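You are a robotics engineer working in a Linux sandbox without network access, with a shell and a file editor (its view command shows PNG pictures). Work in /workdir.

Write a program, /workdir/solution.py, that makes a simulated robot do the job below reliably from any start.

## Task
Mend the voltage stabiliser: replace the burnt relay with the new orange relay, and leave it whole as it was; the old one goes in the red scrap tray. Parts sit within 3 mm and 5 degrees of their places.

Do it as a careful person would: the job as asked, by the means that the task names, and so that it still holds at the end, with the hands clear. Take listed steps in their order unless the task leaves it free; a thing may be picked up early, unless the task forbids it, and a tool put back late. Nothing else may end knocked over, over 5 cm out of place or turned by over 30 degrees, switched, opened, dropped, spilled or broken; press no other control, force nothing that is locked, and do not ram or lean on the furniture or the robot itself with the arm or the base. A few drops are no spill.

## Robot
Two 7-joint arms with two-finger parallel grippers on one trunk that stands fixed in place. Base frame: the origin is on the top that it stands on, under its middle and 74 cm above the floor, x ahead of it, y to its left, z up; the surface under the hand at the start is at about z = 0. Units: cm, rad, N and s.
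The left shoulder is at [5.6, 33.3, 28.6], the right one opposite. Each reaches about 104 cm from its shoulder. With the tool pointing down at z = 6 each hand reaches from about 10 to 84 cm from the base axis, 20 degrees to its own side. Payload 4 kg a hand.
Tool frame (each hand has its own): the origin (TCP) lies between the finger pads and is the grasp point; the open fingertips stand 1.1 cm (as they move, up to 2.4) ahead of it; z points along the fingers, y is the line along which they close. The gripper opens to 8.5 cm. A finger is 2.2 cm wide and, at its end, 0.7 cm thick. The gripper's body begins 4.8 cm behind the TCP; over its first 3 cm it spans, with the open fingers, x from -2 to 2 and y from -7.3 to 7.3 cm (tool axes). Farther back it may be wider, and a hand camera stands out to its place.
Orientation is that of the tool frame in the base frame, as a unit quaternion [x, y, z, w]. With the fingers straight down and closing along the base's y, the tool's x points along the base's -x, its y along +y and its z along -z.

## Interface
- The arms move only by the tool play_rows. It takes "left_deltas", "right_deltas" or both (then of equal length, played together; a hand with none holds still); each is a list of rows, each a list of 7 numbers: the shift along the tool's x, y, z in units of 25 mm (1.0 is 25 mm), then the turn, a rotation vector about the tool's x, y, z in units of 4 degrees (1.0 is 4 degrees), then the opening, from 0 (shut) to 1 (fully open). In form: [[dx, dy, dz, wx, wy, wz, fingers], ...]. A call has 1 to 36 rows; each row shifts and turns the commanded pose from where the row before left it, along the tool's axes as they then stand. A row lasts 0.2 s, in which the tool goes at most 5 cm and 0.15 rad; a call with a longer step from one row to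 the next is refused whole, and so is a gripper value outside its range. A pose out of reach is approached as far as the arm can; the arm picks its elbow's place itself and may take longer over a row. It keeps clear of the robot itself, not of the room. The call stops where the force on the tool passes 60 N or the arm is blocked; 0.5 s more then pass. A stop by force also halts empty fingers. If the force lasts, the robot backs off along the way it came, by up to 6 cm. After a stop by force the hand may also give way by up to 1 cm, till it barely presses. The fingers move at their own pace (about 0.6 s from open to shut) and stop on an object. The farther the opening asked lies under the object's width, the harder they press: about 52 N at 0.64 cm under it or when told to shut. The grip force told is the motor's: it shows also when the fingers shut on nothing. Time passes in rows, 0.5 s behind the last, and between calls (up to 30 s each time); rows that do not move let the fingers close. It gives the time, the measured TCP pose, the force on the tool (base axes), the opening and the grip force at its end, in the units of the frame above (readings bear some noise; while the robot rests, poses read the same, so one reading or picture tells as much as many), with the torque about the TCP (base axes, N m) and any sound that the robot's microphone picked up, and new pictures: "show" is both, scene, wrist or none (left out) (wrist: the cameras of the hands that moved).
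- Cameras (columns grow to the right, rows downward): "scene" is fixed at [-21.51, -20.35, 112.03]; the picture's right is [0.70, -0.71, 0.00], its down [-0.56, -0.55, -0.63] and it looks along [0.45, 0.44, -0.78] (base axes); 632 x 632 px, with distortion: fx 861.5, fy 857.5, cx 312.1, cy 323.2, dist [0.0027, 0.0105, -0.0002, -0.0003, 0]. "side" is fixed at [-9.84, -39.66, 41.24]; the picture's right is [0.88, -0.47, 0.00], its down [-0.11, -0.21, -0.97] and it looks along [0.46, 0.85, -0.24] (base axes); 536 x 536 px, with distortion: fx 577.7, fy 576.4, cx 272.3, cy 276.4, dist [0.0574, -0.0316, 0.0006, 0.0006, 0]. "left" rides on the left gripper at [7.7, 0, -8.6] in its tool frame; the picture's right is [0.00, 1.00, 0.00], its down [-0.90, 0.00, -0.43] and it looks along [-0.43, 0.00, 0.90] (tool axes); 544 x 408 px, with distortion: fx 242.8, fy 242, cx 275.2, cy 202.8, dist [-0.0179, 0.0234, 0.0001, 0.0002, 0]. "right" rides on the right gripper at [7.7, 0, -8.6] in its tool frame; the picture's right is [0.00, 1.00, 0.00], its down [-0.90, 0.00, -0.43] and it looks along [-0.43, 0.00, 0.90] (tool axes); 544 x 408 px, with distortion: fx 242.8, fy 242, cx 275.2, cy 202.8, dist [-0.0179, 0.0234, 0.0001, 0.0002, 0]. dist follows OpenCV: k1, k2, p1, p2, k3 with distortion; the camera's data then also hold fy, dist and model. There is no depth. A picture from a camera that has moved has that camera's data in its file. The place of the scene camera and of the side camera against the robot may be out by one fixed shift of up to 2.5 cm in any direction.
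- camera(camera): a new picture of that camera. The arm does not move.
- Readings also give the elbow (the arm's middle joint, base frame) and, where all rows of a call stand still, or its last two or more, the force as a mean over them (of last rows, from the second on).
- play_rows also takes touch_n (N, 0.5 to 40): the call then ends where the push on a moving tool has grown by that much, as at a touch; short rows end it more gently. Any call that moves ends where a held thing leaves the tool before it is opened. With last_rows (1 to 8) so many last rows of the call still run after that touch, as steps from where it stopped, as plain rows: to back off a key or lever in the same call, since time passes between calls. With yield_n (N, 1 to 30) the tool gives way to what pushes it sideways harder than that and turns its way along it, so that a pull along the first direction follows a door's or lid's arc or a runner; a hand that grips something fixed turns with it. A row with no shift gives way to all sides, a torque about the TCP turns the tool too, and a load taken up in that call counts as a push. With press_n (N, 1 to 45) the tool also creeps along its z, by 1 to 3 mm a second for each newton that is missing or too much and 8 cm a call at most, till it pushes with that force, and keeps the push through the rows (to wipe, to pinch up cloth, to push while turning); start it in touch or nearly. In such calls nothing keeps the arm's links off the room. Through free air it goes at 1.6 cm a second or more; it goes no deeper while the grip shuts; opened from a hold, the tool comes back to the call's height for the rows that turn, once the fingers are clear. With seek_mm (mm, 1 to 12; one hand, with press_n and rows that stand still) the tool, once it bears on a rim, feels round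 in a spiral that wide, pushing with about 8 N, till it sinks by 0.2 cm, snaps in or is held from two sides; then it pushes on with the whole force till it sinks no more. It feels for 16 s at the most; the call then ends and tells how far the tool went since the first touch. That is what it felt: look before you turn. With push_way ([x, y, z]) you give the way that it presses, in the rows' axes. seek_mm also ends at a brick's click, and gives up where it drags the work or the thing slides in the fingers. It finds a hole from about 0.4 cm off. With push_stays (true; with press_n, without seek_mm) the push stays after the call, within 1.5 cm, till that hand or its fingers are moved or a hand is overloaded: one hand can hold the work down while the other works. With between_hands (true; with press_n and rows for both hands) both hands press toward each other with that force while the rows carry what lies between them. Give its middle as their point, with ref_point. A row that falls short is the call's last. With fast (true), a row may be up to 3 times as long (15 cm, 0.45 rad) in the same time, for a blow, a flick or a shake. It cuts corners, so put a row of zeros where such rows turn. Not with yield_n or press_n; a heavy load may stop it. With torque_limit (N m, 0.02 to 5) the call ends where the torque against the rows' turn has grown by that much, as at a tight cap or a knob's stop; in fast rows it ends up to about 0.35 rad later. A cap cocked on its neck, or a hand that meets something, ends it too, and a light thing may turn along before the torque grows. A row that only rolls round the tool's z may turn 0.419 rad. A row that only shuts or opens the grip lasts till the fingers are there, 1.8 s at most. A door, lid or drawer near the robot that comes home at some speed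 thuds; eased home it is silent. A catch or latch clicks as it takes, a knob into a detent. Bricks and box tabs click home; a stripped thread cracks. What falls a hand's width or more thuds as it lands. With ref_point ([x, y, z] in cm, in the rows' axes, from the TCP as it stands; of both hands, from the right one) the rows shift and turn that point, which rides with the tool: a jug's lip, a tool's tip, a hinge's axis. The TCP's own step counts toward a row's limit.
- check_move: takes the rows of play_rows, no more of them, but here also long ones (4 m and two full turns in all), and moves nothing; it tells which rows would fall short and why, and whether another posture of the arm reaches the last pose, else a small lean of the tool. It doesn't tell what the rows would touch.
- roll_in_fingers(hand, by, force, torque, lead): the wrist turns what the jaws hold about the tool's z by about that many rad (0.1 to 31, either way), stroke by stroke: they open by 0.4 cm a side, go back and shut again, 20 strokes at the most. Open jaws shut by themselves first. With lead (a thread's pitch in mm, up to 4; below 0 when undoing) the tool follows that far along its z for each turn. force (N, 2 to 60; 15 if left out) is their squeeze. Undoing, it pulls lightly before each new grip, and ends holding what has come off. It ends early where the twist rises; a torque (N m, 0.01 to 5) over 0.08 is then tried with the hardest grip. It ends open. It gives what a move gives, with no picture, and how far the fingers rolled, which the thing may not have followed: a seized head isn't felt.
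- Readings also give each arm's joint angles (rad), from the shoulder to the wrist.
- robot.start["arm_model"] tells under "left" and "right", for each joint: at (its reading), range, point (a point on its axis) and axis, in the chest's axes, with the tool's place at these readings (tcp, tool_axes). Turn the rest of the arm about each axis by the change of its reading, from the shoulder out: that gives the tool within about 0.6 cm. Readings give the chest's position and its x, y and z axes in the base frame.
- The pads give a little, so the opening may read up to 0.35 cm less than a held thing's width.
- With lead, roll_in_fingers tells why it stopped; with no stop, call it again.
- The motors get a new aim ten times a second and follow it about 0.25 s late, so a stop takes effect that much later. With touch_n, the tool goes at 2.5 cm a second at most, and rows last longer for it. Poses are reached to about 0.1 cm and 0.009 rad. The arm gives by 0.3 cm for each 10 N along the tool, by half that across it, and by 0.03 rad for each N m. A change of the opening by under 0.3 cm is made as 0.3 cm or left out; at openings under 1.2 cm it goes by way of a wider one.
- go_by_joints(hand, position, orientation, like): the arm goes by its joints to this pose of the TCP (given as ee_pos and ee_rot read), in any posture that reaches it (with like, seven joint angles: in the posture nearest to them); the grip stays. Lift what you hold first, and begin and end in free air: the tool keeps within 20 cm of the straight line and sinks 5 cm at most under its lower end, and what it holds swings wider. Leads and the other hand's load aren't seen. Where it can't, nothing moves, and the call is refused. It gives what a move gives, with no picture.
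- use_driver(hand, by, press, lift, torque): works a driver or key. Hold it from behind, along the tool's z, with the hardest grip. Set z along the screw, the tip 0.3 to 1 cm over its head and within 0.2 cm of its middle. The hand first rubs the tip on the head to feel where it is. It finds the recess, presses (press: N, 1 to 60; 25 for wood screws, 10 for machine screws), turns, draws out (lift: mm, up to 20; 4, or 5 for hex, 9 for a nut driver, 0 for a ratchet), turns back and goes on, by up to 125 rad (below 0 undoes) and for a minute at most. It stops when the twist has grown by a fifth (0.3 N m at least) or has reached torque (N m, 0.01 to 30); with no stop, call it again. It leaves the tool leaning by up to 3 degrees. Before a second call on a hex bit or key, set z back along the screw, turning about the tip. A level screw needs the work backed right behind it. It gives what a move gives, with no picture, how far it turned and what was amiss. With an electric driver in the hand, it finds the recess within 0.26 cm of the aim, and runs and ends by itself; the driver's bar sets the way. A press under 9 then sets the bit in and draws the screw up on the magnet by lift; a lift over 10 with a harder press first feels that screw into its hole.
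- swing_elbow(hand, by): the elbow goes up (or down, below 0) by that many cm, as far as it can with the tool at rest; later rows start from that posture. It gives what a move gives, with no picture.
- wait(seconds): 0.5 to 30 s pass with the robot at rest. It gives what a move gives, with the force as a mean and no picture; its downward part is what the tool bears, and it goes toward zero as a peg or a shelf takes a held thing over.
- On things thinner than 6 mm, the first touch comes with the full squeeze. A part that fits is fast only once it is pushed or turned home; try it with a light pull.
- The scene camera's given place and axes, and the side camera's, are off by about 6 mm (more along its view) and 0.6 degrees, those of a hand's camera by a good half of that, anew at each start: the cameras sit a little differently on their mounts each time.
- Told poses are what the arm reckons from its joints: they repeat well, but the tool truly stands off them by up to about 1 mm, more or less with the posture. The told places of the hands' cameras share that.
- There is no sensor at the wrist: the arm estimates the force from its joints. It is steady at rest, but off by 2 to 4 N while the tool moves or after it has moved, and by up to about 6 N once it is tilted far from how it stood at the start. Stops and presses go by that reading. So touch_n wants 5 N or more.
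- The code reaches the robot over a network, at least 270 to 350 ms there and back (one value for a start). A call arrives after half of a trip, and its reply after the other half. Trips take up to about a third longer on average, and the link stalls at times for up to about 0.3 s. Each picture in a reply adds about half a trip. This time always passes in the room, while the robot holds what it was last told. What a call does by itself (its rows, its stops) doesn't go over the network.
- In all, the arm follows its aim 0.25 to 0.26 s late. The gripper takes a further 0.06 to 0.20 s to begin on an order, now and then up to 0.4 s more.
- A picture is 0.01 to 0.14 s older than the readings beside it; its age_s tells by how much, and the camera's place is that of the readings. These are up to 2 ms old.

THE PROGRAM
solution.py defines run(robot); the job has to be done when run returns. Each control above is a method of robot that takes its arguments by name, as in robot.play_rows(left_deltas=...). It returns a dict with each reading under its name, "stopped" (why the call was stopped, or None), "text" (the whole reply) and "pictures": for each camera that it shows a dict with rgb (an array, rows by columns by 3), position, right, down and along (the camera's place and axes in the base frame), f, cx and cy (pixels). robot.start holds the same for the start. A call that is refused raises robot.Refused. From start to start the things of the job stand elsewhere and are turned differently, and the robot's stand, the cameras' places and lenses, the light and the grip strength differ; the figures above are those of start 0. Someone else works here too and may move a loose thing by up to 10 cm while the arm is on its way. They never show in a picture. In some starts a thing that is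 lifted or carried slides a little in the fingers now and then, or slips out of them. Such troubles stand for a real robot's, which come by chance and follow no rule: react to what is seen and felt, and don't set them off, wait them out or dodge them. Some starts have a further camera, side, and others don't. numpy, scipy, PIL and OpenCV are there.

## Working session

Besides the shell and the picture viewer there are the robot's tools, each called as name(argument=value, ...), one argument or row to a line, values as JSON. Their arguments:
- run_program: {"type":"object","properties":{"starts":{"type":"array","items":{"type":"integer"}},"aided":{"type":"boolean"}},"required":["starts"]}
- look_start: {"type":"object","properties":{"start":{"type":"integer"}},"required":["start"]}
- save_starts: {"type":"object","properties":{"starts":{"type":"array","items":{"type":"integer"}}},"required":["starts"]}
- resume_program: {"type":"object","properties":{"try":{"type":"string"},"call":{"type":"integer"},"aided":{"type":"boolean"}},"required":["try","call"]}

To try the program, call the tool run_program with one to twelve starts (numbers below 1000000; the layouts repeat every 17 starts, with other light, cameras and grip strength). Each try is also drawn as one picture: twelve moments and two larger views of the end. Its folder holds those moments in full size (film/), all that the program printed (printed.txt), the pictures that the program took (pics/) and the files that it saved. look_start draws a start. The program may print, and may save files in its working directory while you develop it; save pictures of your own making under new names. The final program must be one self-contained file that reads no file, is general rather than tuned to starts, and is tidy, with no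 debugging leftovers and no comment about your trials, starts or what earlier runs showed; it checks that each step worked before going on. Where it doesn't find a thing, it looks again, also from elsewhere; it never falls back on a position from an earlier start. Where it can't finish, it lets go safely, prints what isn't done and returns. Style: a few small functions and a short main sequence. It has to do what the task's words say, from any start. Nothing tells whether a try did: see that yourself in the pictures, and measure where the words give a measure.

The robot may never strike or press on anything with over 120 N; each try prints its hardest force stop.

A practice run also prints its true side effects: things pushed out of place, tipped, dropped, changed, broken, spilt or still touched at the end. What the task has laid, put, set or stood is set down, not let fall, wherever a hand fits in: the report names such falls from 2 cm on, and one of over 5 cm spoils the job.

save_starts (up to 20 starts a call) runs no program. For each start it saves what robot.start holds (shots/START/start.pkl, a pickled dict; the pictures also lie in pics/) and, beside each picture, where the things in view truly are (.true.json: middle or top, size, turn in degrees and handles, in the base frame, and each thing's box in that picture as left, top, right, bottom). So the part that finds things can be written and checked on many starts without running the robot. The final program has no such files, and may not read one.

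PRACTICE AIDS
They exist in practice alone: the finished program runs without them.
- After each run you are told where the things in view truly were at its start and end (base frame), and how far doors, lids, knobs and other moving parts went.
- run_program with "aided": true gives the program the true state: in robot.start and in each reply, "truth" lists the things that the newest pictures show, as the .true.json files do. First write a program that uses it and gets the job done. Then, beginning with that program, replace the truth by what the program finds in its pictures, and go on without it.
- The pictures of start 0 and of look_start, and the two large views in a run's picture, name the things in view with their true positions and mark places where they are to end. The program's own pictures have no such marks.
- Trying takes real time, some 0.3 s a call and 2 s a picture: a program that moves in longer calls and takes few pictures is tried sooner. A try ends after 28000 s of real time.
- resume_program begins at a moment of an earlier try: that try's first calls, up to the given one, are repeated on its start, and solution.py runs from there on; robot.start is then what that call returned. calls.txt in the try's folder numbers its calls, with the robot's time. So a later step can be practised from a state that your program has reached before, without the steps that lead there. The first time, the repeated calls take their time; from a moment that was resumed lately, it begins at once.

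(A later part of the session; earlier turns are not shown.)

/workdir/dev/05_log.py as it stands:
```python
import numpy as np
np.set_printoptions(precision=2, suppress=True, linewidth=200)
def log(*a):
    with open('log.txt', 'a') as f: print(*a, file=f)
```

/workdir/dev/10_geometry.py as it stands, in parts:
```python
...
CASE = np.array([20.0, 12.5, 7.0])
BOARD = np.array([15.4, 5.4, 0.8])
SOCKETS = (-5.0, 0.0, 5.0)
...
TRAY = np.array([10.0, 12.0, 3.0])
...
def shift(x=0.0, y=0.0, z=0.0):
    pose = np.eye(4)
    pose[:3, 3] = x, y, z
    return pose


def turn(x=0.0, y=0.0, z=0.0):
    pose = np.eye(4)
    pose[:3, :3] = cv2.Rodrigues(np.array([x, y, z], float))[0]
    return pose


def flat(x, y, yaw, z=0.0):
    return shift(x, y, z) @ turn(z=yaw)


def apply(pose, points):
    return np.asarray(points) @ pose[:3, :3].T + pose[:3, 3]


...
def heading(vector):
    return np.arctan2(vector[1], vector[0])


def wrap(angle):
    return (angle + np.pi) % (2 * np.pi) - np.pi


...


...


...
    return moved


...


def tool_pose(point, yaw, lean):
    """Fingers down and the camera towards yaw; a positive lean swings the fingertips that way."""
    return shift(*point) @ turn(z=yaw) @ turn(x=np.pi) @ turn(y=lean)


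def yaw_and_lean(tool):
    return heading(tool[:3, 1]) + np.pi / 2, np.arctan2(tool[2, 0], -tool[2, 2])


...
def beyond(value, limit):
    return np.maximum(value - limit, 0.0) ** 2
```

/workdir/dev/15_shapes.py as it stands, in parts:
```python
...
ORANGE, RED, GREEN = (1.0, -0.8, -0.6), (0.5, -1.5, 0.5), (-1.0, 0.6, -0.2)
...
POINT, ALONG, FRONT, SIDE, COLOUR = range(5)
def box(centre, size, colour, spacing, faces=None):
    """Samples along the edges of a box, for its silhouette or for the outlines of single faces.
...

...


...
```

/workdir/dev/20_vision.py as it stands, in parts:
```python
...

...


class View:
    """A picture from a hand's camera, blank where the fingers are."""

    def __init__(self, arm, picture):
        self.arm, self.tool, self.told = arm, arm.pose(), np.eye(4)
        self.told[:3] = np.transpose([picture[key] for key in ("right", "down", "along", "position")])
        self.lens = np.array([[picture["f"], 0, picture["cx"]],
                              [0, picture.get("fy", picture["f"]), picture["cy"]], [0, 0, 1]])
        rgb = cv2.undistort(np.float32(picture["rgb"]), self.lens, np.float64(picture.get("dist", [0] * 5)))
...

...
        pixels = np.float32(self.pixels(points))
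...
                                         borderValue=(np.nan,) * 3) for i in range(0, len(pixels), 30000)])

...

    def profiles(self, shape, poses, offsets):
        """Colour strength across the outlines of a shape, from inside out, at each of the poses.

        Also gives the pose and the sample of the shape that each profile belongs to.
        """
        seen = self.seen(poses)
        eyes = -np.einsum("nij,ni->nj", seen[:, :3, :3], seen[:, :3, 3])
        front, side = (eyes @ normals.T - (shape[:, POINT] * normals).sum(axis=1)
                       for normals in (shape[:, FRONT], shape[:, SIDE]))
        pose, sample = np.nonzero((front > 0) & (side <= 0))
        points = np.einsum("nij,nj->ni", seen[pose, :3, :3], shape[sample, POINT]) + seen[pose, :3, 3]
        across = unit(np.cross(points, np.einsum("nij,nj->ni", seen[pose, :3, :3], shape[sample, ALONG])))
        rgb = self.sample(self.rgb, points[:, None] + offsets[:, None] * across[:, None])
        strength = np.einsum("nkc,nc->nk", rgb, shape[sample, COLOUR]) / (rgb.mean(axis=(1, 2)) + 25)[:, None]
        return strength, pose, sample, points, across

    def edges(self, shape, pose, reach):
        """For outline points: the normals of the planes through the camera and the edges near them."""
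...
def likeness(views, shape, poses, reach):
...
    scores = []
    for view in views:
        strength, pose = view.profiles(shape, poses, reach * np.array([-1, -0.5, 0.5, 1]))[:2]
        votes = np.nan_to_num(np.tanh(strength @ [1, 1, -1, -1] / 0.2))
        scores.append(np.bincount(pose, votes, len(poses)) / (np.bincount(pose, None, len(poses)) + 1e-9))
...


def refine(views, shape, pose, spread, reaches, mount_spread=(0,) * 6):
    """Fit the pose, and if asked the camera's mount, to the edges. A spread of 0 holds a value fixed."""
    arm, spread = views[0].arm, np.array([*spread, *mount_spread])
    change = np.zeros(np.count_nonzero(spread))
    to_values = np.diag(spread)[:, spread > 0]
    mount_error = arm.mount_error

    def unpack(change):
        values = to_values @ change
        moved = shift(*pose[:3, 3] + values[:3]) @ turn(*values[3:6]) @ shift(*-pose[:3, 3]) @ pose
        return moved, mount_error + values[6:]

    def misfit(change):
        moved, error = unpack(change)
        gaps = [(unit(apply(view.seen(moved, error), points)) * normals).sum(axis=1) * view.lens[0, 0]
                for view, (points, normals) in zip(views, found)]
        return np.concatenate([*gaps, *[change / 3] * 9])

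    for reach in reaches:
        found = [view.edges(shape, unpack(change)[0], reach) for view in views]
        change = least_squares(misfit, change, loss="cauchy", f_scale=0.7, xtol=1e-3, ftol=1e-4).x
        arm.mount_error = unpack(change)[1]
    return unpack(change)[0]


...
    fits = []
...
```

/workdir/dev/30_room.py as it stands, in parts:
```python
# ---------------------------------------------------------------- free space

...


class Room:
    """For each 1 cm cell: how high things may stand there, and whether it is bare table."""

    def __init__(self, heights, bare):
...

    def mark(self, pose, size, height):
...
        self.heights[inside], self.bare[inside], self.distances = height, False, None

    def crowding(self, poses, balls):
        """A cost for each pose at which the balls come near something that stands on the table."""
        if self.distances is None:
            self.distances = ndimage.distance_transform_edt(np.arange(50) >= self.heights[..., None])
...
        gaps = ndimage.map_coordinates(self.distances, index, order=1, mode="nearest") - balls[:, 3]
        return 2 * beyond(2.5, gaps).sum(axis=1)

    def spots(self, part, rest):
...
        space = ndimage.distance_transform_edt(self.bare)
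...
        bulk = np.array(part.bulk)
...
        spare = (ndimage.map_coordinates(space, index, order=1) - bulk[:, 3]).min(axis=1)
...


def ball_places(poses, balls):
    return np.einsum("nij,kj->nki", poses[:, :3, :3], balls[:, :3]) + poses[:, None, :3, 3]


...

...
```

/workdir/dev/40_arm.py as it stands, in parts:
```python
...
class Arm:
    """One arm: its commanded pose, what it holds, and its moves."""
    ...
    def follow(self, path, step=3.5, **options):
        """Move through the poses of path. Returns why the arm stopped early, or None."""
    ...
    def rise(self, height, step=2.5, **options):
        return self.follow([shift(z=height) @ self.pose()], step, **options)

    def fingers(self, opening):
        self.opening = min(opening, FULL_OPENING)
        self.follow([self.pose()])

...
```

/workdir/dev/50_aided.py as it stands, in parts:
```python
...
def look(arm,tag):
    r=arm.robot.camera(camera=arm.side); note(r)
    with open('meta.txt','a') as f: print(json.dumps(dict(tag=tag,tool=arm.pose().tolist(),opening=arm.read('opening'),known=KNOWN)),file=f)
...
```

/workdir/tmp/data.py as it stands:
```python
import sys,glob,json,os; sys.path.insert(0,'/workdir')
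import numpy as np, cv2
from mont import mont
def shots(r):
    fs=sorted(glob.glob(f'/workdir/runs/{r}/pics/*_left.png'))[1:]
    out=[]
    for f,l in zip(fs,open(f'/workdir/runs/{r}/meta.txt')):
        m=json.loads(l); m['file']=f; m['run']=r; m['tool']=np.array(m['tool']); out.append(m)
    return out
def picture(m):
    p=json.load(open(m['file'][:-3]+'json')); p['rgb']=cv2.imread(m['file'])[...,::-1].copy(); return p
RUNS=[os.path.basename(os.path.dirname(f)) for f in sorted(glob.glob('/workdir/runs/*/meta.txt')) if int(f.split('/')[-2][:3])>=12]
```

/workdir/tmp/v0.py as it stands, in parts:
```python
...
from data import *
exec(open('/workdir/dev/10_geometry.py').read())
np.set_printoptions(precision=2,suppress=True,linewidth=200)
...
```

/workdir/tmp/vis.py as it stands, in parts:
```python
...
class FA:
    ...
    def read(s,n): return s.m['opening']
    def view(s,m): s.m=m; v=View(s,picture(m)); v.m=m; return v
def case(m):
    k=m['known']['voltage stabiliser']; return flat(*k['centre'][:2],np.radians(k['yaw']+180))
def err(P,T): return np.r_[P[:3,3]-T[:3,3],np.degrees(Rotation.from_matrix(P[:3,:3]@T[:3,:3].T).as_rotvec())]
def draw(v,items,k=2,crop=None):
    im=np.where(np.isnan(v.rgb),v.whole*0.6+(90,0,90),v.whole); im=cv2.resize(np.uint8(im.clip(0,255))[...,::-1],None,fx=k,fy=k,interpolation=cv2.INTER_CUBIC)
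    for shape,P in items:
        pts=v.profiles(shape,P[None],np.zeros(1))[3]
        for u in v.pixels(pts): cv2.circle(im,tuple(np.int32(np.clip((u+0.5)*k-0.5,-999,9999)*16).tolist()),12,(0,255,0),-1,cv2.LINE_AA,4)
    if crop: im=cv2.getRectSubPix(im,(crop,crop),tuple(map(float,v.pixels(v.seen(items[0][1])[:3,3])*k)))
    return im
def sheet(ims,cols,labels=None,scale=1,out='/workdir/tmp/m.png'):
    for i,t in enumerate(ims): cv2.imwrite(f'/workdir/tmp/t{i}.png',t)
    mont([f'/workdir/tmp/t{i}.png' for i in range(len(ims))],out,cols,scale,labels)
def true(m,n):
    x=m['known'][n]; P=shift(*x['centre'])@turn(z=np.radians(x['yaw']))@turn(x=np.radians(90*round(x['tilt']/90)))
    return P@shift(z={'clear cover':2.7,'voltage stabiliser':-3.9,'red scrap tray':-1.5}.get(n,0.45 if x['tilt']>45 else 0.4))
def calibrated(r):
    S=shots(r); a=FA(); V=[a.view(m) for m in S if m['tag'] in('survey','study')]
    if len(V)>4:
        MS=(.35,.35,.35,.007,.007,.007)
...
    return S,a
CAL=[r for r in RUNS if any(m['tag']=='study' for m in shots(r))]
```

View /workdir/tmp/m.png

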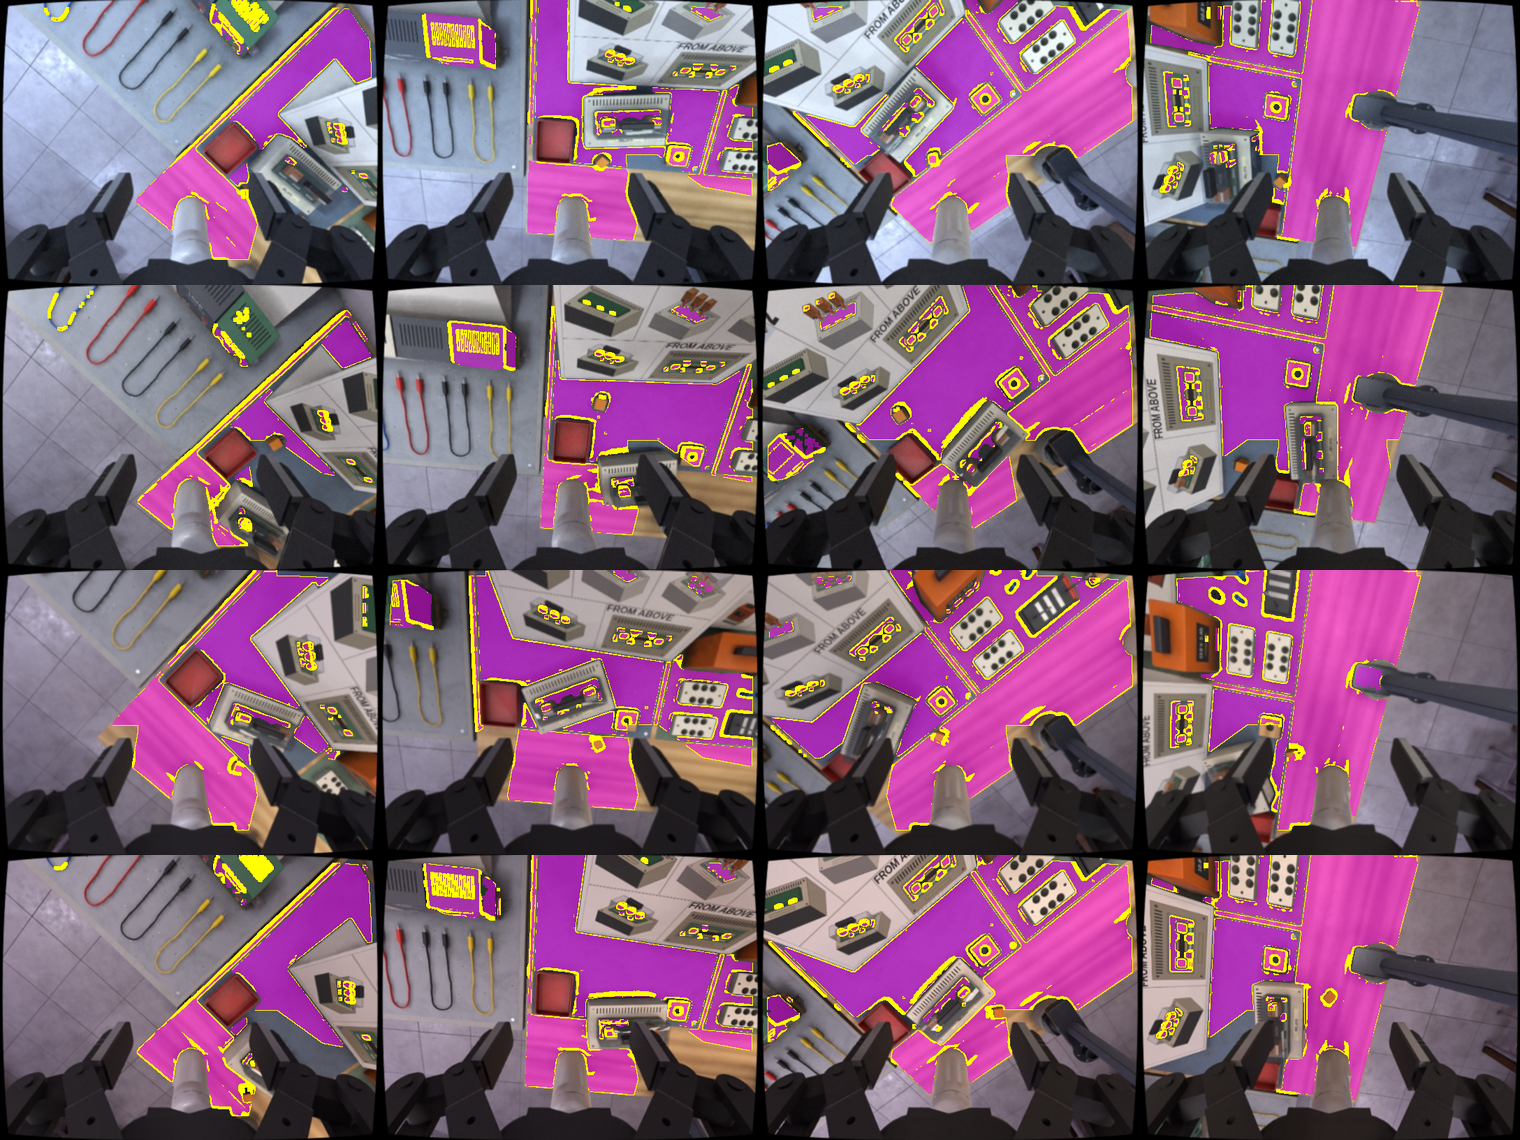

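```bash
cd /workdir && python - <<'E'
s=open('dev/20_vision.py').read()
a=s.index("    def colours"); b=s.index("    def profiles")
s=s[:a]+'''    def sample(self, image, points):
        """The values of an image of this view at rows of points in the camera's frame."""
        pixels = np.float32(self.pixels(points))
        return np.concatenate([cv2.remap(image, pixels[i:i + 30000], None, cv2.INTER_LINEAR,
                                         borderValue=(np.nan,) * 3) for i in range(0, len(pixels), 30000)])

    def table(self):
        """An image that is 1 on plain wood or mat, -1 at edges within those colours, and 0 elsewhere."""
        rgb = cv2.GaussianBlur(self.whole, (0, 0), 1.0) + 5
        white = rgb[rgb.min(axis=2) >= np.percentile(rgb.min(axis=2), 92)].mean(axis=0)
        tone = np.log(rgb / white)
        red, green, blue = np.moveaxis(tone, -1, 0)
        wood = (np.abs(green - blue - 0.38) < 0.23) & (np.abs(red - green - 0.24) < 0.16)
        mat = (np.abs(green - red - 0.25) < 0.17) & (green - blue < 0.2)
        seen = (green > -1.5) & np.isfinite(self.rgb[..., 0])
        patches = ndimage.label(ndimage.binary_opening((wood | mat) & seen, np.ones((3, 3))))[0]
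        large = (patches > 0) & (np.bincount(patches.ravel())[patches] > 1500)
        edge = norm(cv2.morphologyEx(tone, cv2.MORPH_GRADIENT, np.ones((5, 5))), axis=2) > 0.35
        return np.float32(large * np.where(edge, -1, 1))

'''+s[b:]
s=s.replace("self.colours(points[:, None]","self.sample(self.rgb, points[:, None]")
s=s.replace('''"""From -1 to 1 for each pose and view: how much of the shape's outline shows as it should."""''','''"""For each pose, the share of the shape's outline that shows as it should in the best two views."""''')
s=s.replace("return np.transpose(scores)","return np.sort(scores, axis=0)[-2:].mean(axis=0)")
s=s.replace("/ np.bincount(pose, None, len(poses)))","/ (np.bincount(pose, None, len(poses)) + 1e-9))")
s=s.replace("mount_spread=(0,) * 6, reaches=(0.6, 0.4, 0.4)","reaches, mount_spread=(0,) * 6")
s=s[:s.index("def search(")]+'''def find(views, look, turns, places, reach, spread=ON_ITS_LEVEL, tries=12):
    """Try a thing in each of the turned poses at each place. Gives the best fit's likeness and pose."""
    poses = placed(turns, places)
    scores = np.concatenate([likeness(views, look.rough, poses[i:i + 2000], reach)
                             for i in range(0, len(poses), 2000)])
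    fits = []
    while len(fits) < tries and scores.max() > -1:
        pose = poses[scores.argmax()]
        distance, angle = apart(poses, pose)
        scores[(distance < 2 * reach) & (angle < 0.4)] = -1
        pose = refine(views, look.rough, pose, spread, (reach, 0.6))
        pose = refine(views, look.fine, pose, spread, (0.4, 0.4))
        fits.append((likeness(views, look.fine, pose[None], 0.2)[0], pose))
    return max(fits, key=lambda fit: fit[0])


'''
s=s.replace("class View:",'''# How far a fit may shift and turn a thing, along and about the base's axes, and the camera's mount.
ON_ITS_LEVEL = (2, 2, 0, 0, 0, 0.3)
AT_ANY_HEIGHT = (2, 2, 1, 0, 0, 0.3)
MOUNT_PLAY = (0.35, 0.35, 0.35, 0.007, 0.007, 0.007)


class View:''')
open('dev/20_vision.py','w').write(s)

s=open('dev/10_geometry.py').read()
a=s.index("def apart"); b=s.index("def tool_pose")
s=s[:a]+'''def apart(poses, pose):
    """Distance and angle from one pose, or each of many, to another."""
    cosine = (np.sum(poses[..., :3, :3] * pose[:3, :3], axis=(-2, -1)) - 1) / 2
    return norm(poses[..., :3, 3] - pose[:3, 3], axis=-1), np.arccos(np.clip(cosine, -1, 1))


def spun(poses, step, span=360):
    """The poses turned about the vertical, in steps of so many degrees."""
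    return np.array([turn(z=yaw) @ pose for pose in poses for yaw in np.radians(np.arange(0, span, step))])


def placed(poses, places):
    """Each of the poses shifted to each of the places."""
    moved = np.tile(poses, (len(places), 1, 1))
    moved[:, :3, 3] += np.repeat(places, len(poses), axis=0)
    return moved


def around(point, radius, step):
    """A level grid of places about a point."""
    line = np.arange(-radius, radius + step / 2, step)
    return np.array([(x, y, 0) for x, y in product(line, line)]) + point


'''+s[b:]
open('dev/10_geometry.py','w').write(s)

open('dev/30_room.py','w').write('''# ---------------------------------------------------------------- free space

CELLS = np.stack(np.meshgrid(np.arange(-20.0, 80), np.arange(-80.0, 81), 0.0, indexing="ij"), axis=-1)[:, :, 0]


class Room:
    """For each 1 cm cell: how high things may stand there, and whether it is bare table."""

    def __init__(self, heights, bare):
        self.heights, self.bare, self.distances = heights.copy(), bare.copy(), None

    def mark(self, pose, size, height):
        inside = footprint(pose, size)
        self.heights[inside], self.bare[inside], self.distances = height, False, None

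    def crowding(self, poses, balls):
        """A cost for each pose at which the balls come near something that stands on the table."""
        if self.distances is None:
            self.distances = ndimage.distance_transform_edt(np.arange(50) >= self.heights[..., None])
        index = np.moveaxis(ball_places(poses, balls) - CELLS[0, 0], -1, 0)
        gaps = ndimage.map_coordinates(self.distances, index, order=1, mode="nearest") - balls[:, 3]
        return 2 * beyond(2.5, gaps).sum(axis=1)

    def spots(self, part, rest):
        """Poses on bare table for a part that rests as the pose rest does, with a cost for tight ones."""
        space = ndimage.distance_transform_edt(self.bare)
        poses = placed(spun([rest], 15), CELLS[::2, ::2][space[::2, ::2] > 3])
        bulk = np.array(part.bulk)
        index = np.moveaxis(ball_places(poses, bulk) - CELLS[0, 0], -1, 0)[:2]
        spare = (ndimage.map_coordinates(space, index, order=1) - bulk[:, 3]).min(axis=1)
        return poses[spare > 0.5], 0.3 * beyond(3.0, spare[spare > 0.5])


def ball_places(poses, balls):
    return np.einsum("nij,kj->nki", poses[:, :3, :3], balls[:, :3]) + poses[:, None, :3, 3]


def footprint(pose, size):
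    local = apply(inv(flat(*pose[:2, 3], heading(pose[:, 0]))), CELLS)
    return (np.abs(local[..., :2]) <= np.asarray(size)[:2] / 2).all(axis=-1)


def map_room(views):
    """Space is free along each line of sight that ends on the table, and things grow from their edges."""
    levels = np.arange(28.0)
    voxels = CELLS.reshape(-1, 1, 3) + levels[:, None] * (0, 0, 1)
    votes = np.nan_to_num([view.sample(view.table(), apply(view.seen(np.eye(4)), voxels)) for view in views])
    free = (np.abs(votes) > 0.5).any(axis=0)
    heights = np.where(free, levels, levels[-1]).min(axis=1).reshape(CELLS.shape[:2])
    heights = np.minimum(heights, 1 + 1.5 * ndimage.distance_transform_edt(heights > 0))
    return Room(heights, (votes[..., 0].sum(axis=0) > 0.5).reshape(heights.shape))


''')
s=open('dev/15_shapes.py').read()
s=s[:s.index("TOP, AROUND")]+'''def stabiliser_outline(spacing):
    return np.concatenate([box((0, 0, CASE[2] / 2), CASE - (0.15, 0.15, 0), PALE, spacing, TOP),
                           box((0, 0, CASE[2] + BOARD[2] / 2), BOARD, GREEN, spacing)])


# A thing is sought by its rough shape, then fitted and confirmed by its fine one.
Look = namedtuple("Look", "rough fine")
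VENTS = [box((0.8 * i, -4.8, CASE[2]), (0.3, 1.4, 0), DARK, 0.58, TOP) for i in range(-10, 11)]
STABILISER = Look(stabiliser_outline(2.0), np.concatenate([stabiliser_outline(0.6), *VENTS]))
SCRAP_TRAY = Look(*(box((0, 0, TRAY[2] / 2), TRAY - 0.2, RED, spacing) for spacing in (2.0, 0.8)))
ORANGE_RELAY = Look(box((0, 0, 0.2), (2.8, 2.4, 2.95), ORANGE, 1.0), np.concatenate([
    box((0, 0, 0.2), (2.8, 2.4, 2.95), ORANGE, 0.4),
    box((0, 0, -1.5), (2.8, 2.4, 0.4), DARK, 0.4, SIDES),
    box((0, 0.8, 1.7), (2.5, 0.55, 0), WHITE, 0.4, TOP)]))
BLACK_RELAY = Look(*(box((0, 0, 0), (2.8, 2.4, 3.35), DARK, spacing) for spacing in (1.0, 0.4)))
HANDLE = Look(*(box((0, 0, 0.25), (6.75, 1.3, 1.4), DARK, spacing) for spacing in (0.8, 0.4)))


'''
s=s.replace("PALE, DARK = (-0.3, 0.5, 0.6), (0.0, -0.5, -0.6)","PALE, WHITE, DARK = (-0.3, 0.5, 0.6), (-1.0, 0.8, 0.6), (0.0, -0.5, -0.6)\nTOP, SIDES = [(0, 0, 1)], [(1, 0, 0), (-1, 0, 0), (0, 1, 0), (0, -1, 0)]")
open('dev/15_shapes.py','w').write(s)
s=open('tmp/vis.py').read()
s=s.replace("P=refine(V[4:],PLATE,case(S[3]),(2,2,0,0,0,0.2),MS,(1.2,0.6)); refine(V,STABILISER,P,(2,2,0,0,0,0.2),MS,(0.4,0.4))","P=refine(V[4:],STABILISER.rough,case(S[3]),ON_ITS_LEVEL,(1.2,0.6),MS); refine(V,STABILISER.fine,P,ON_ITS_LEVEL,(0.4,0.4),MS)")
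open('tmp/vis.py','w').write(s)
E
cat > tmp/v5.py <<'E'
from vis import *
ims=[]
for r in RUNS[:-1]:
    S=shots(r); a=FA(); V=[a.view(m) for m in S[:4]]; m=S[3]; t=time.time(); out=r[9:]
    room=map_room(V); im=cv2.applyColorMap(np.uint8(room.heights*9),cv2.COLORMAP_JET); im[room.bare]=255; ims.append(cv2.resize(im[::-1,:30:-1],None,fx=2,fy=2,interpolation=0))
    low=lambda h,k: CELLS[::k,::k][(~room.bare&(room.heights<h))[::k,::k]]
    for name,sh,turns,h,k,reach in(('voltage stabiliser',STABILISER,spun([np.eye(4)],10),16,2,1.5),('red scrap tray',SCRAP_TRAY,spun([np.eye(4)],15,180),16,2,1.5),('orange relay',ORANGE_RELAY,spun([shift(z=1.2)@turn(x=np.pi/2)],45),6.5,1,1.0)):
        T=true(m,name) if name[0]!='v' else case(m); pl=low(h,k); s,P=find(V,sh,turns,pl,reach)
        s2,Q=find(V,sh,turns,pl[norm(pl[:,:2]-T[:2,3],axis=1)>5],reach)
        if name[0]=='v': room.mark(P,CASE+1,7)
        out+=f' | {s:.2f} {P[:2,3]-T[:2,3]} {np.degrees(wrap((heading(P[:,0])-heading(T[:,0])))):.0f} decoy {s2:.2f}'+(f' {Q[:2,3].round()}' if name[0]=='o' else '')
    print(out,round(time.time()-t),flush=True)
sheet(ims,6,RUNS[:-1])
E
cd tmp && python v5.py
```

```text
0 | 0.57 [-0.16  0.21] 1 decoy 0.31 | 0.73 [-0.41 -0.43] -180 decoy 0.33 | 0.77 [-0.05  0.01] -89 decoy 0.29 [49. 56.] 27
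5 | 0.64 [-0.28  0.4 ] 0 decoy 0.31 | 0.85 [-0.33  0.38] 180 decoy 0.33 | 0.52 [0.32 0.29] -9 decoy 0.38 [28. 17.] 26
17 | 0.72 [ 0.1  -0.42] -0 decoy 0.47 | 0.90 [ 0.31 -0.29] 179 decoy 0.33 | 0.75 [-0.22 -0.72] -92 decoy 0.35 [53. 54.] 25
18 | 0.73 [-0.49  0.27] 1 decoy 0.39 | 0.89 [-0.68 -0.2 ] 180 decoy 0.36 | 0.71 [-0.34  0.23] 88 decoy 0.34 [50. 54.] 23
19 | 0.59 [-0.05  0.14] -0 decoy 0.42 | 0.90 [-0.08 -0.02] 179 decoy 0.37 | 0.89 [ 0.1  -0.08] 2 decoy 0.37 [53. 54.] 22
20 | 0.61 [ 0.13 -0.29] -1 decoy 0.35 | 0.93 [ 0.16 -0.21] 180 decoy 0.35 | 0.86 [ 0.04 -0.38] 0 decoy 0.40 [ 39. -11.] 23
21 | 0.65 [ 0.09 -0.01] 0 decoy 0.46 | 0.94 [0.22 0.05] -180 decoy 0.29 | 0.93 [ 0.15 -0.07] 1 decoy 0.43 [29.  6.] 19
23 | 0.72 [-0.21 -0.05] -0 decoy 0.39 | 0.85 [-0.16 -0.17] 179 decoy 0.31 | 0.82 [ 0.13 -0.66] -1 decoy 0.41 [23. -3.] 22
24 | 0.70 [-0.14 -0.2 ] -0 decoy 0.16 | 0.85 [ 0.14 -0.14] 180 decoy 0.25 | 0.86 [ 0.31 -0.23] -3 decoy 0.35 [24.  1.] 27
25 | 0.61 [-0.06  0.16] 0 decoy 0.37 | 0.76 [-0.34  0.2 ] -179 decoy 0.41 | 0.74 [0.21 0.15] -87 decoy 0.40 [24. 17.] 22
26 | 0.76 [-0.14  0.18] 1 decoy 0.54 | 0.75 [-0.47  0.17] 180 decoy 0.44 | 0.79 [0.17 0.06] -89 decoy 0.47 [24. 18.] 24
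27 | 0.74 [-0.27 -0.1 ] -1 decoy 0.43 | 0.90 [-0.19 -0.32] -180 decoy 0.30 | 0.79 [-0.19  0.01] -4 decoy 0.42 [28.  2.] 22
28 | 0.76 [ 0.11 -0.18] -1 decoy 0.43 | 0.84 [0.08 0.08] 180 decoy 0.37 | 0.76 [ 0.14 -0.19] 1 decoy 0.30 [46. 60.] 24
29 | 0.79 [-0.01  0.14] 0 decoy 0.33 | 0.89 [0.05 0.18] 180 decoy 0.44 | 0.66 [0.08 0.18] -2 decoy 0.42 [44.  5.] 21
30 | 0.70 [ 0.07 -0.19] -1 decoy 0.48 | 0.86 [0.18 0.01] 180 decoy 0.43 | 0.60 [ 0.05 -0.21] -2 decoy 0.28 [47. 59.] 23
31 | 0.36 [0.83 4.31] -0 decoy 0.26 | 0.87 [ 0.31 -0.21] 180 decoy 0.39 | 0.32 [ 0.39 -0.51] -70 decoy 0.28 [29.  6.] 25
32 | 0.53 [ 0.09 -0.13] -1 decoy 0.26 | 0.94 [0.07 0.06] 179 decoy 0.26 | 0.76 [-0.06 -0.07] 3 decoy 0.38 [28.  2.] 23
33 | 0.44 [0.39 0.52] 0 decoy 0.30 | 0.86 [0.31 0.66] 179 decoy 0.40 | 0.67 [0.41 0.21] 179 decoy 0.33 [29.  7.] 24
```

View /workdir/tmp/m.png

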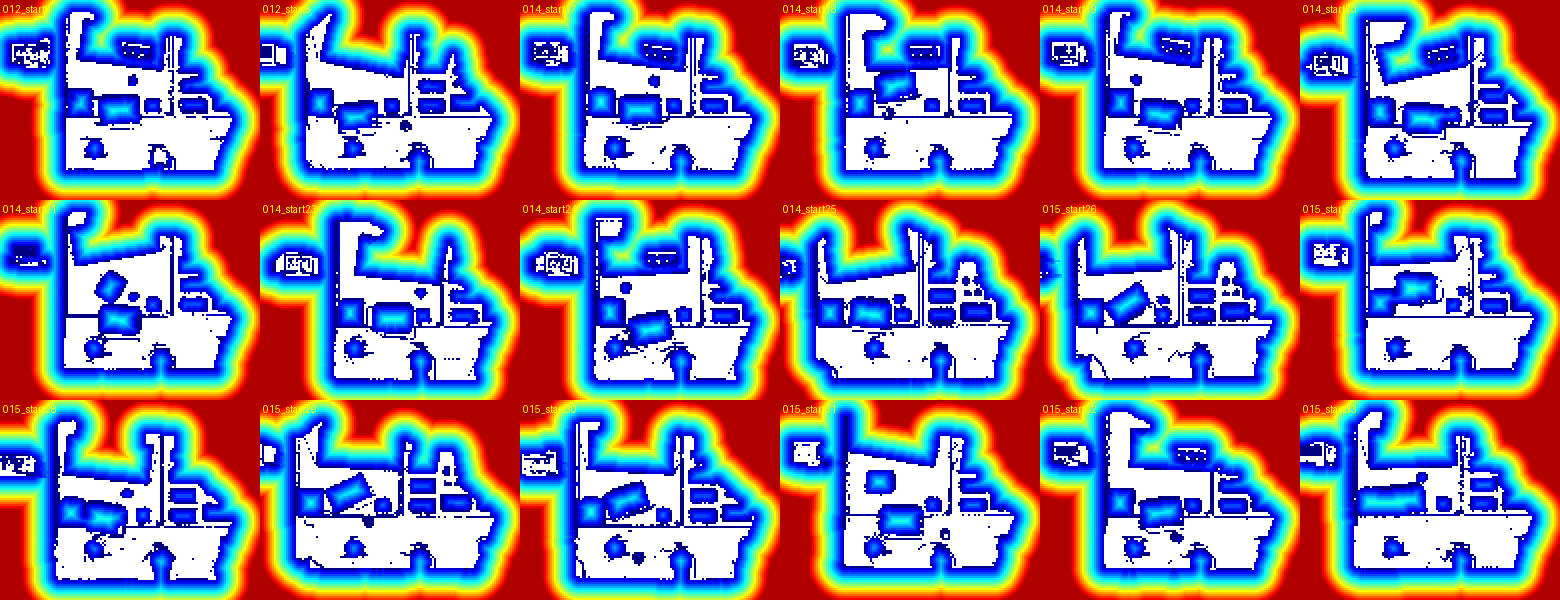

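```bash
cd /workdir && python - <<'E'
s=open('dev/15_shapes.py').read()
s=s.replace('''Look = namedtuple("Look", "rough fine")''','''Look = namedtuple("Look", "rough fine strength")''')
s=s.replace("# A thing is sought by its rough shape, then fitted and confirmed by its fine one.","# A thing is sought by its rough shape where its colour has some strength, then fitted by its fine one.")
s=s[:s.index("STABILISER = ")]+'''ROW = [box((x, 0, SEATED + 0.2), (2.8, 2.4, 3.0), ORANGE, 0.8) for x in SOCKETS]
STABILISER = Look(np.concatenate([stabiliser_outline(2.0), *ROW]),
                  np.concatenate([stabiliser_outline(0.6), *VENTS]), -1.0)
SCRAP_TRAY = Look(*(box((0, 0, TRAY[2] / 2), TRAY - 0.2, RED, spacing) for spacing in (2.0, 0.8)), 0.0)
ORANGE_RELAY = Look(box((0, 0, 0.2), (2.8, 2.4, 2.95), ORANGE, 1.0), np.concatenate([
    box((0, 0, 0.2), (2.8, 2.4, 2.95), ORANGE, 0.4),
    box((0, 0, -1.5), (2.8, 2.4, 0.4), DARK, 0.4, SIDES),
    box((0, 0.8, 1.7), (2.5, 0.55, 0), WHITE, 0.4, TOP)]), 0.3)
BLACK_RELAY = Look(*(box((0, 0, 0), (2.8, 2.4, 3.35), DARK, spacing) for spacing in (1.0, 0.4)), -0.8)
HANDLE = Look(*(box((0, 0, 0.25), (6.75, 1.3, 1.4), DARK, spacing) for spacing in (0.8, 0.4)), -0.8)


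'''
open('dev/15_shapes.py','w').write(s)
s=open('dev/10_geometry.py').read()
s=s.replace("HOOD = ","SEATED = 9.5\nHOOD = ")
open('dev/10_geometry.py','w').write(s)
s=open('dev/20_vision.py').read()
s=s.replace("> 1500)","> 0.025 * patches.size)")
s+='''def coloured(views, look, rest, places):
    """Those places at which some view has the colour of a thing that rests there."""
    middles = (places + apply(rest, look.rough[:, POINT].mean(axis=0)))[:, None]
    rgb = np.array([view.sample(view.rgb, apply(view.seen(np.eye(4)), middles))[:, 0] for view in views])
    return places[(rgb @ look.rough[0, COLOUR] / (rgb.mean(axis=2) + 25) > look.strength).any(axis=0)]


'''
s=s.replace('''    scores = np.concatenate([likeness(views, look.rough, poses[i:i + 2000], reach)
                             for i in range(0, len(poses), 2000)])
    fits = []
    while len(fits) < tries and scores.max() > -1:''','''    scores = np.zeros(len(poses))
    for i in range(0, len(poses), 2000):
        scores[i:i + 2000] = likeness(views, look.rough, poses[i:i + 2000], reach)
    fits = [(0.0, None)]
    while len(fits) <= tries and (scores > 0).any():''').replace("(angle < 0.4)] = -1","(angle < 0.4)] = 0")
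open('dev/20_vision.py','w').write(s)
s=open('dev/30_room.py').read()
s=s.replace("1 + 1.5 * ndimage","3.5 * ndimage")
open('dev/30_room.py','w').write(s)
s=open('tmp/v5.py').read()
s=s.replace("low=lambda h,k: CELLS[::k,::k][(~room.bare&(room.heights<h))[::k,::k]]","low=lambda h,k: CELLS[::k,::k][((ndimage.distance_transform_edt(~room.bare)<h)&((h<9)|(room.heights>2)))[::k,::k]]").replace("16,2,1.5","12,2,1.2").replace("6.5,1,1.0","5,1,0.8").replace("pl=low(h,k);","pl=coloured(V,sh,turns[0],low(h,k));").replace("{Q[:2,3].round()}","{None if Q is None else Q[:2,3].round()} {len(pl)}")
open('tmp/v5.py','w').write(s)
E
cd tmp && python v5.py
```

```text
0 | 0.57 [-0.16  0.21] 1 decoy 0.31 | 0.69 [-0.44 -0.44] 180 decoy 0.25 | 0.77 [-0.05  0.01] -89 decoy 0.33 [ 45. -10.] 198 16
5 | 0.60 [-0.33  0.42] -0 decoy 0.33 | 0.86 [-0.31  0.38] 180 decoy 0.34 | 0.50 [0.39 0.29] -5 decoy 0.41 [44. -0.] 248 16
17 | 0.72 [ 0.09 -0.42] -0 decoy 0.40 | 0.90 [ 0.29 -0.28] 179 decoy 0.29 | 0.76 [-0.23 -0.74] -92 decoy 0.37 [24. 36.] 168 15
18 | 0.73 [-0.49  0.27] 1 decoy 0.36 | 0.90 [-0.66 -0.21] 179 decoy 0.33 | 0.72 [-0.33  0.24] 87 decoy 0.39 [24. 36.] 164 15
19 | 0.59 [-0.05  0.14] -0 decoy 0.42 | 0.90 [-0.08 -0.01] 179 decoy 0.31 | 0.89 [ 0.11 -0.08] 2 decoy 0.33 [ 44. -10.] 153 15
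20 | 0.61 [ 0.13 -0.29] -1 decoy 0.34 | 0.93 [ 0.16 -0.19] 180 decoy 0.42 | 0.86 [ 0.03 -0.38] 0 decoy 0.42 [ 39. -11.] 175 19
21 | 0.64 [ 0.1  -0.01] 0 decoy 0.46 | 0.94 [0.22 0.05] 180 decoy 0.29 | 0.93 [ 0.15 -0.06] 1 decoy 0.35 [ 44. -10.] 194 15
23 | 0.72 [-0.21 -0.05] -0 decoy 0.41 | 0.85 [-0.16 -0.17] 179 decoy 0.31 | 0.81 [-0.06 -0.3 ] -1 decoy 0.46 [19. 41.] 144 17
24 | 0.70 [-0.14 -0.2 ] -0 decoy 0.46 | 0.85 [ 0.15 -0.13] 180 decoy 0.32 | 0.86 [ 0.32 -0.24] -3 decoy 0.40 [19. 41.] 118 16
25 | 0.61 [-0.07  0.16] 0 decoy 0.37 | 0.48 [-0.58  0.53] 176 decoy 0.18 | 0.74 [0.21 0.18] -87 decoy 0.37 [39.  5.] 321 17
26 | 0.76 [-0.14  0.18] 1 decoy 0.47 | 0.75 [-0.47  0.15] 179 decoy 0.29 | 0.79 [0.15 0.06] -90 decoy 0.38 [39.  5.] 311 19
27 | 0.74 [-0.27 -0.1 ] -1 decoy 0.35 | 0.90 [-0.18 -0.32] -180 decoy 0.21 | 0.79 [-0.18  0.03] -4 decoy 0.39 [24. 36.] 183 18
28 | 0.76 [ 0.1  -0.18] -1 decoy 0.36 | 0.84 [0.07 0.07] 180 decoy 0.38 | 0.76 [ 0.14 -0.19] 1 decoy 0.37 [39. -6.] 195 19
29 | 0.79 [-0.01  0.14] 0 decoy 0.45 | 0.50 [ 1.1  -0.86] 90 decoy 0.26 | 0.65 [0.1  0.19] -4 decoy 0.43 [44.  5.] 285 19
30 | 0.70 [ 0.08 -0.19] -1 decoy 0.46 | 0.86 [0.17 0.01] 180 decoy 0.39 | 0.60 [ 0.05 -0.19] -2 decoy 0.41 [19. 41.] 191 17
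31 | 0.44 [ 0.65 -0.39] -1 decoy 0.34 | 0.87 [ 0.31 -0.23] 180 decoy 0.39 | 0.57 [ 0.21 -0.11] 92 decoy 0.32 [ 45. -11.] 183 17
32 | 0.53 [ 0.09 -0.13] -1 decoy 0.34 | 0.94 [0.07 0.06] 179 decoy 0.29 | 0.76 [-0.07 -0.05] 4 decoy 0.36 [ 44. -11.] 135 19
33 | 0.42 [0.51 0.54] -1 decoy 0.23 | 0.86 [0.31 0.65] 179 decoy 0.38 | 0.67 [0.39 0.2 ] 179 decoy 0.36 [46. -6.] 194 19
```

View /workdir/tmp/m.png

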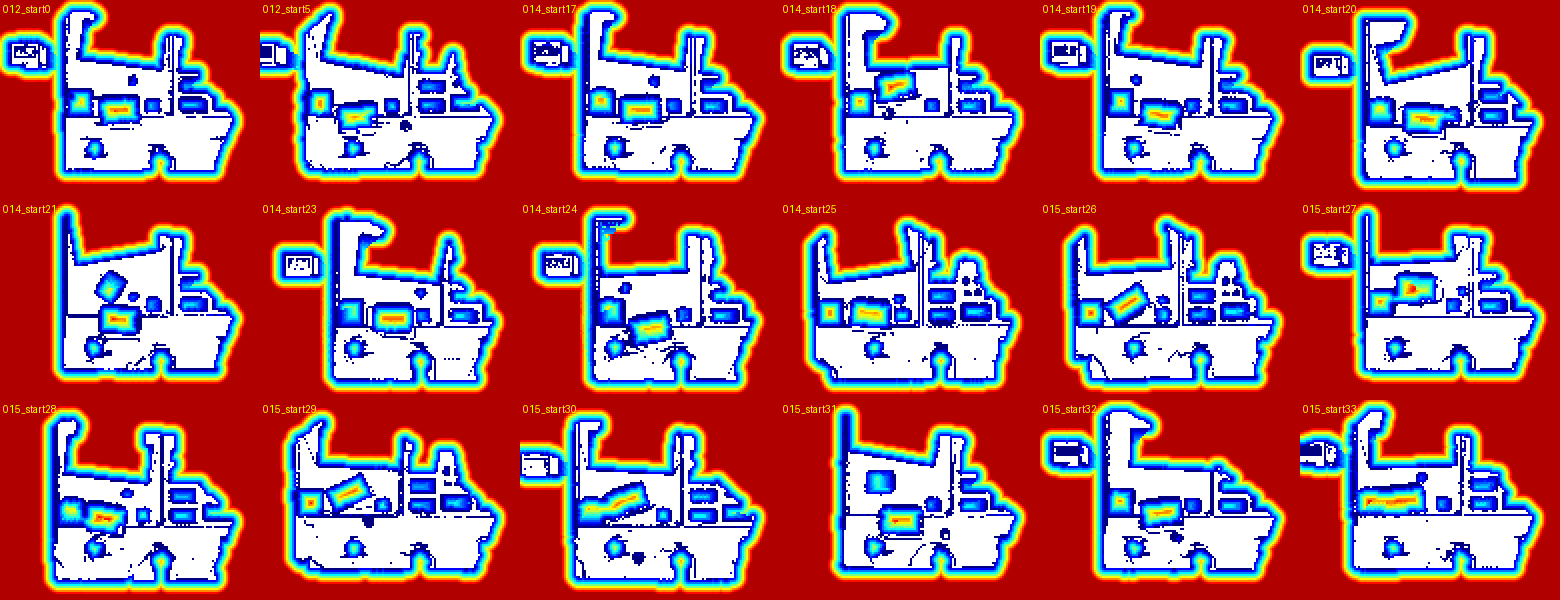

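```bash
cd /workdir && cat > tmp/v7.py <<'E'
from vis import *
ims=[]
for r in CAL:
    S,a=calibrated(r)
    for i,m in enumerate(S):
        if m['tag']=='carry new relay' and not (r=='014_start19' and i==16):
            v=a.view(m); v.rgb=v.whole; T=true(m,'orange relay')
            s,P=find([v],ORANGE_RELAY,(shift(0.1,0.1,0.6)@T)[None],np.outer(np.arange(-2,0.5,0.25),[0,0,1]),0.5,(0.2,0.2,1,0.08,0.08,0.03),3)
            e=err(P,T); Y=turn(z=yaw_and_lean(m['tool'])[0])[:3,:3]; print(r[9:],'lean %.1f up %d like %.2f'%(yaw_and_lean(m['tool'])[1],T[2,2],s),e[:3]@Y,e[3:]@Y,m['known']['orange relay']['tilt']); ims.append(draw(v,[(ORANGE_RELAY.fine,P)],2,220))
sheet(ims[:21],7,scale=0.8)
E
cd tmp && python v7.py; cd ..; cat > dev/x_push.py <<'E'
def run(robot):
    import pickle
    if 'arm_model' not in robot.start: robot.start['arm_model']=pickle.load(open('/workdir/shots/0/start.pkl','rb'))['arm_model']
    arm=Arm(robot,'left')
    arm.fingers(7.0)
    y,l=yaw_and_lean(arm.pose())
    print(arm.follow([tool_pose((24.1,20.8,14),y,0),tool_pose((24.1,20.8,8.6),y,0)],0.5,touch_n=8),arm.pose()[:3,3])
    arm.rise(0.5); arm.fingers(0); print(arm.read('opening'),arm.read('ft_force'))
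    for i in range(9):
        st=arm.rise(0.35,0.2); print(st and st[:60],arm.pose()[2,3],arm.read('ft_force'),arm.read('opening'))
        if st: break
E
cat dev/05_log.py dev/10_geometry.py dev/30_room.py dev/40_arm.py dev/x_push.py > solution.py; sed -n 24,34p runs/012_start0/calls.txt | tr '\n' ';'
```

```text
17 lean 0.1 up 0 like 0.75 [ 0.28 -0.08  0.32] [-1.74 -3.66 -0.12] 90
17 lean 1.0 up 1 like 0.77 [ 0.01 -0.16  0.05] [0.74 0.26 0.62] 0
17 lean 0.0 up 1 like 0.54 [ 0.   -0.14  0.  ] [ 0.39  0.3  -0.19] 0
18 lean 0.3 up 0 like 0.86 [ 0.33 -0.    0.56] [ 1.94 -7.02 -1.37] 90
18 lean 1.1 up 1 like 0.78 [ 0.02  0.01 -0.18] [-0.9   0.31 -0.27] 1
18 lean -0.0 up 1 like 0.73 [-0.19 -0.02  0.02] [ 0.04  1.15 -0.79] 0
19 lean 1.1 up 1 like 0.75 [-0.03  0.03 -0.12] [-0.66  0.28 -0.15] 0
19 lean 1.1 up 1 like 0.77 [ 0.    0.04 -0.06] [-0.49  0.23  0.28] 0
19 lean 0.2 up 1 like 0.67 [-0.1   0.03 -0.12] [0.07 0.17 0.  ] 1
20 lean 0.0 up 0 like 0.93 [-0.02 -0.06 -0.13] [ 0.7   0.56 -0.05] 90
20 lean 1.1 up 1 like 0.83 [ 0.11 -0.12 -0.09] [-0.25  0.66  0.6 ] 0
20 lean -0.2 up 1 like 0.74 [ 0.07 -0.05  0.05] [ 0.68  1.33 -0.98] 0
23 lean -0.6 up 1 like 0.40 [-0.05 -0.07 -0.34] [0.07 0.09 0.01] 0
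23 lean -0.0 up 1 like 0.70 [-0.03 -0.07  0.11] [-0.7   0.61 -0.14] 1
24 lean 0.1 up 0 like 0.59 [-0.02  0.09  0.07] [ 0.68 -1.26  0.61] 90
24 lean 1.1 up 1 like 0.79 [ 0.01  0.06 -0.12] [-0.24 -0.42 -0.59] 0
24 lean -0.1 up 1 like 0.77 [-0.16  0.02  0.1 ] [ 0.04  1.36 -0.6 ] 1
25 lean 1.0 up 1 like 0.77 [ 0.09 -0.01 -0.03] [-0.39  2.12  0.06] 2
30 lean 0.4 up 0 like 0.77 [ 0.03  0.04 -0.15] [0.78 3.35 0.15] 90
30 lean 0.9 up 1 like 0.73 [ 0.03 -0.07  0.07] [-1.56  0.03 -0.5 ] 0
30 lean -0.0 up 0 like 0.89 [-0.04  0.08  0.01] [-0.54  0.54 -0.3 ] 0
24 49.5 s play_rows;25 51.1 s play_rows;26 51.4 s camera;27 52.1 s check_move;28 55.0 s play_rows;29 55.3 s camera;30 56.8 s play_rows;31 60.0 s play_rows;32 61.7 s play_rows;33 64.5 s play_rows;34 65.7 s play_rows;
```

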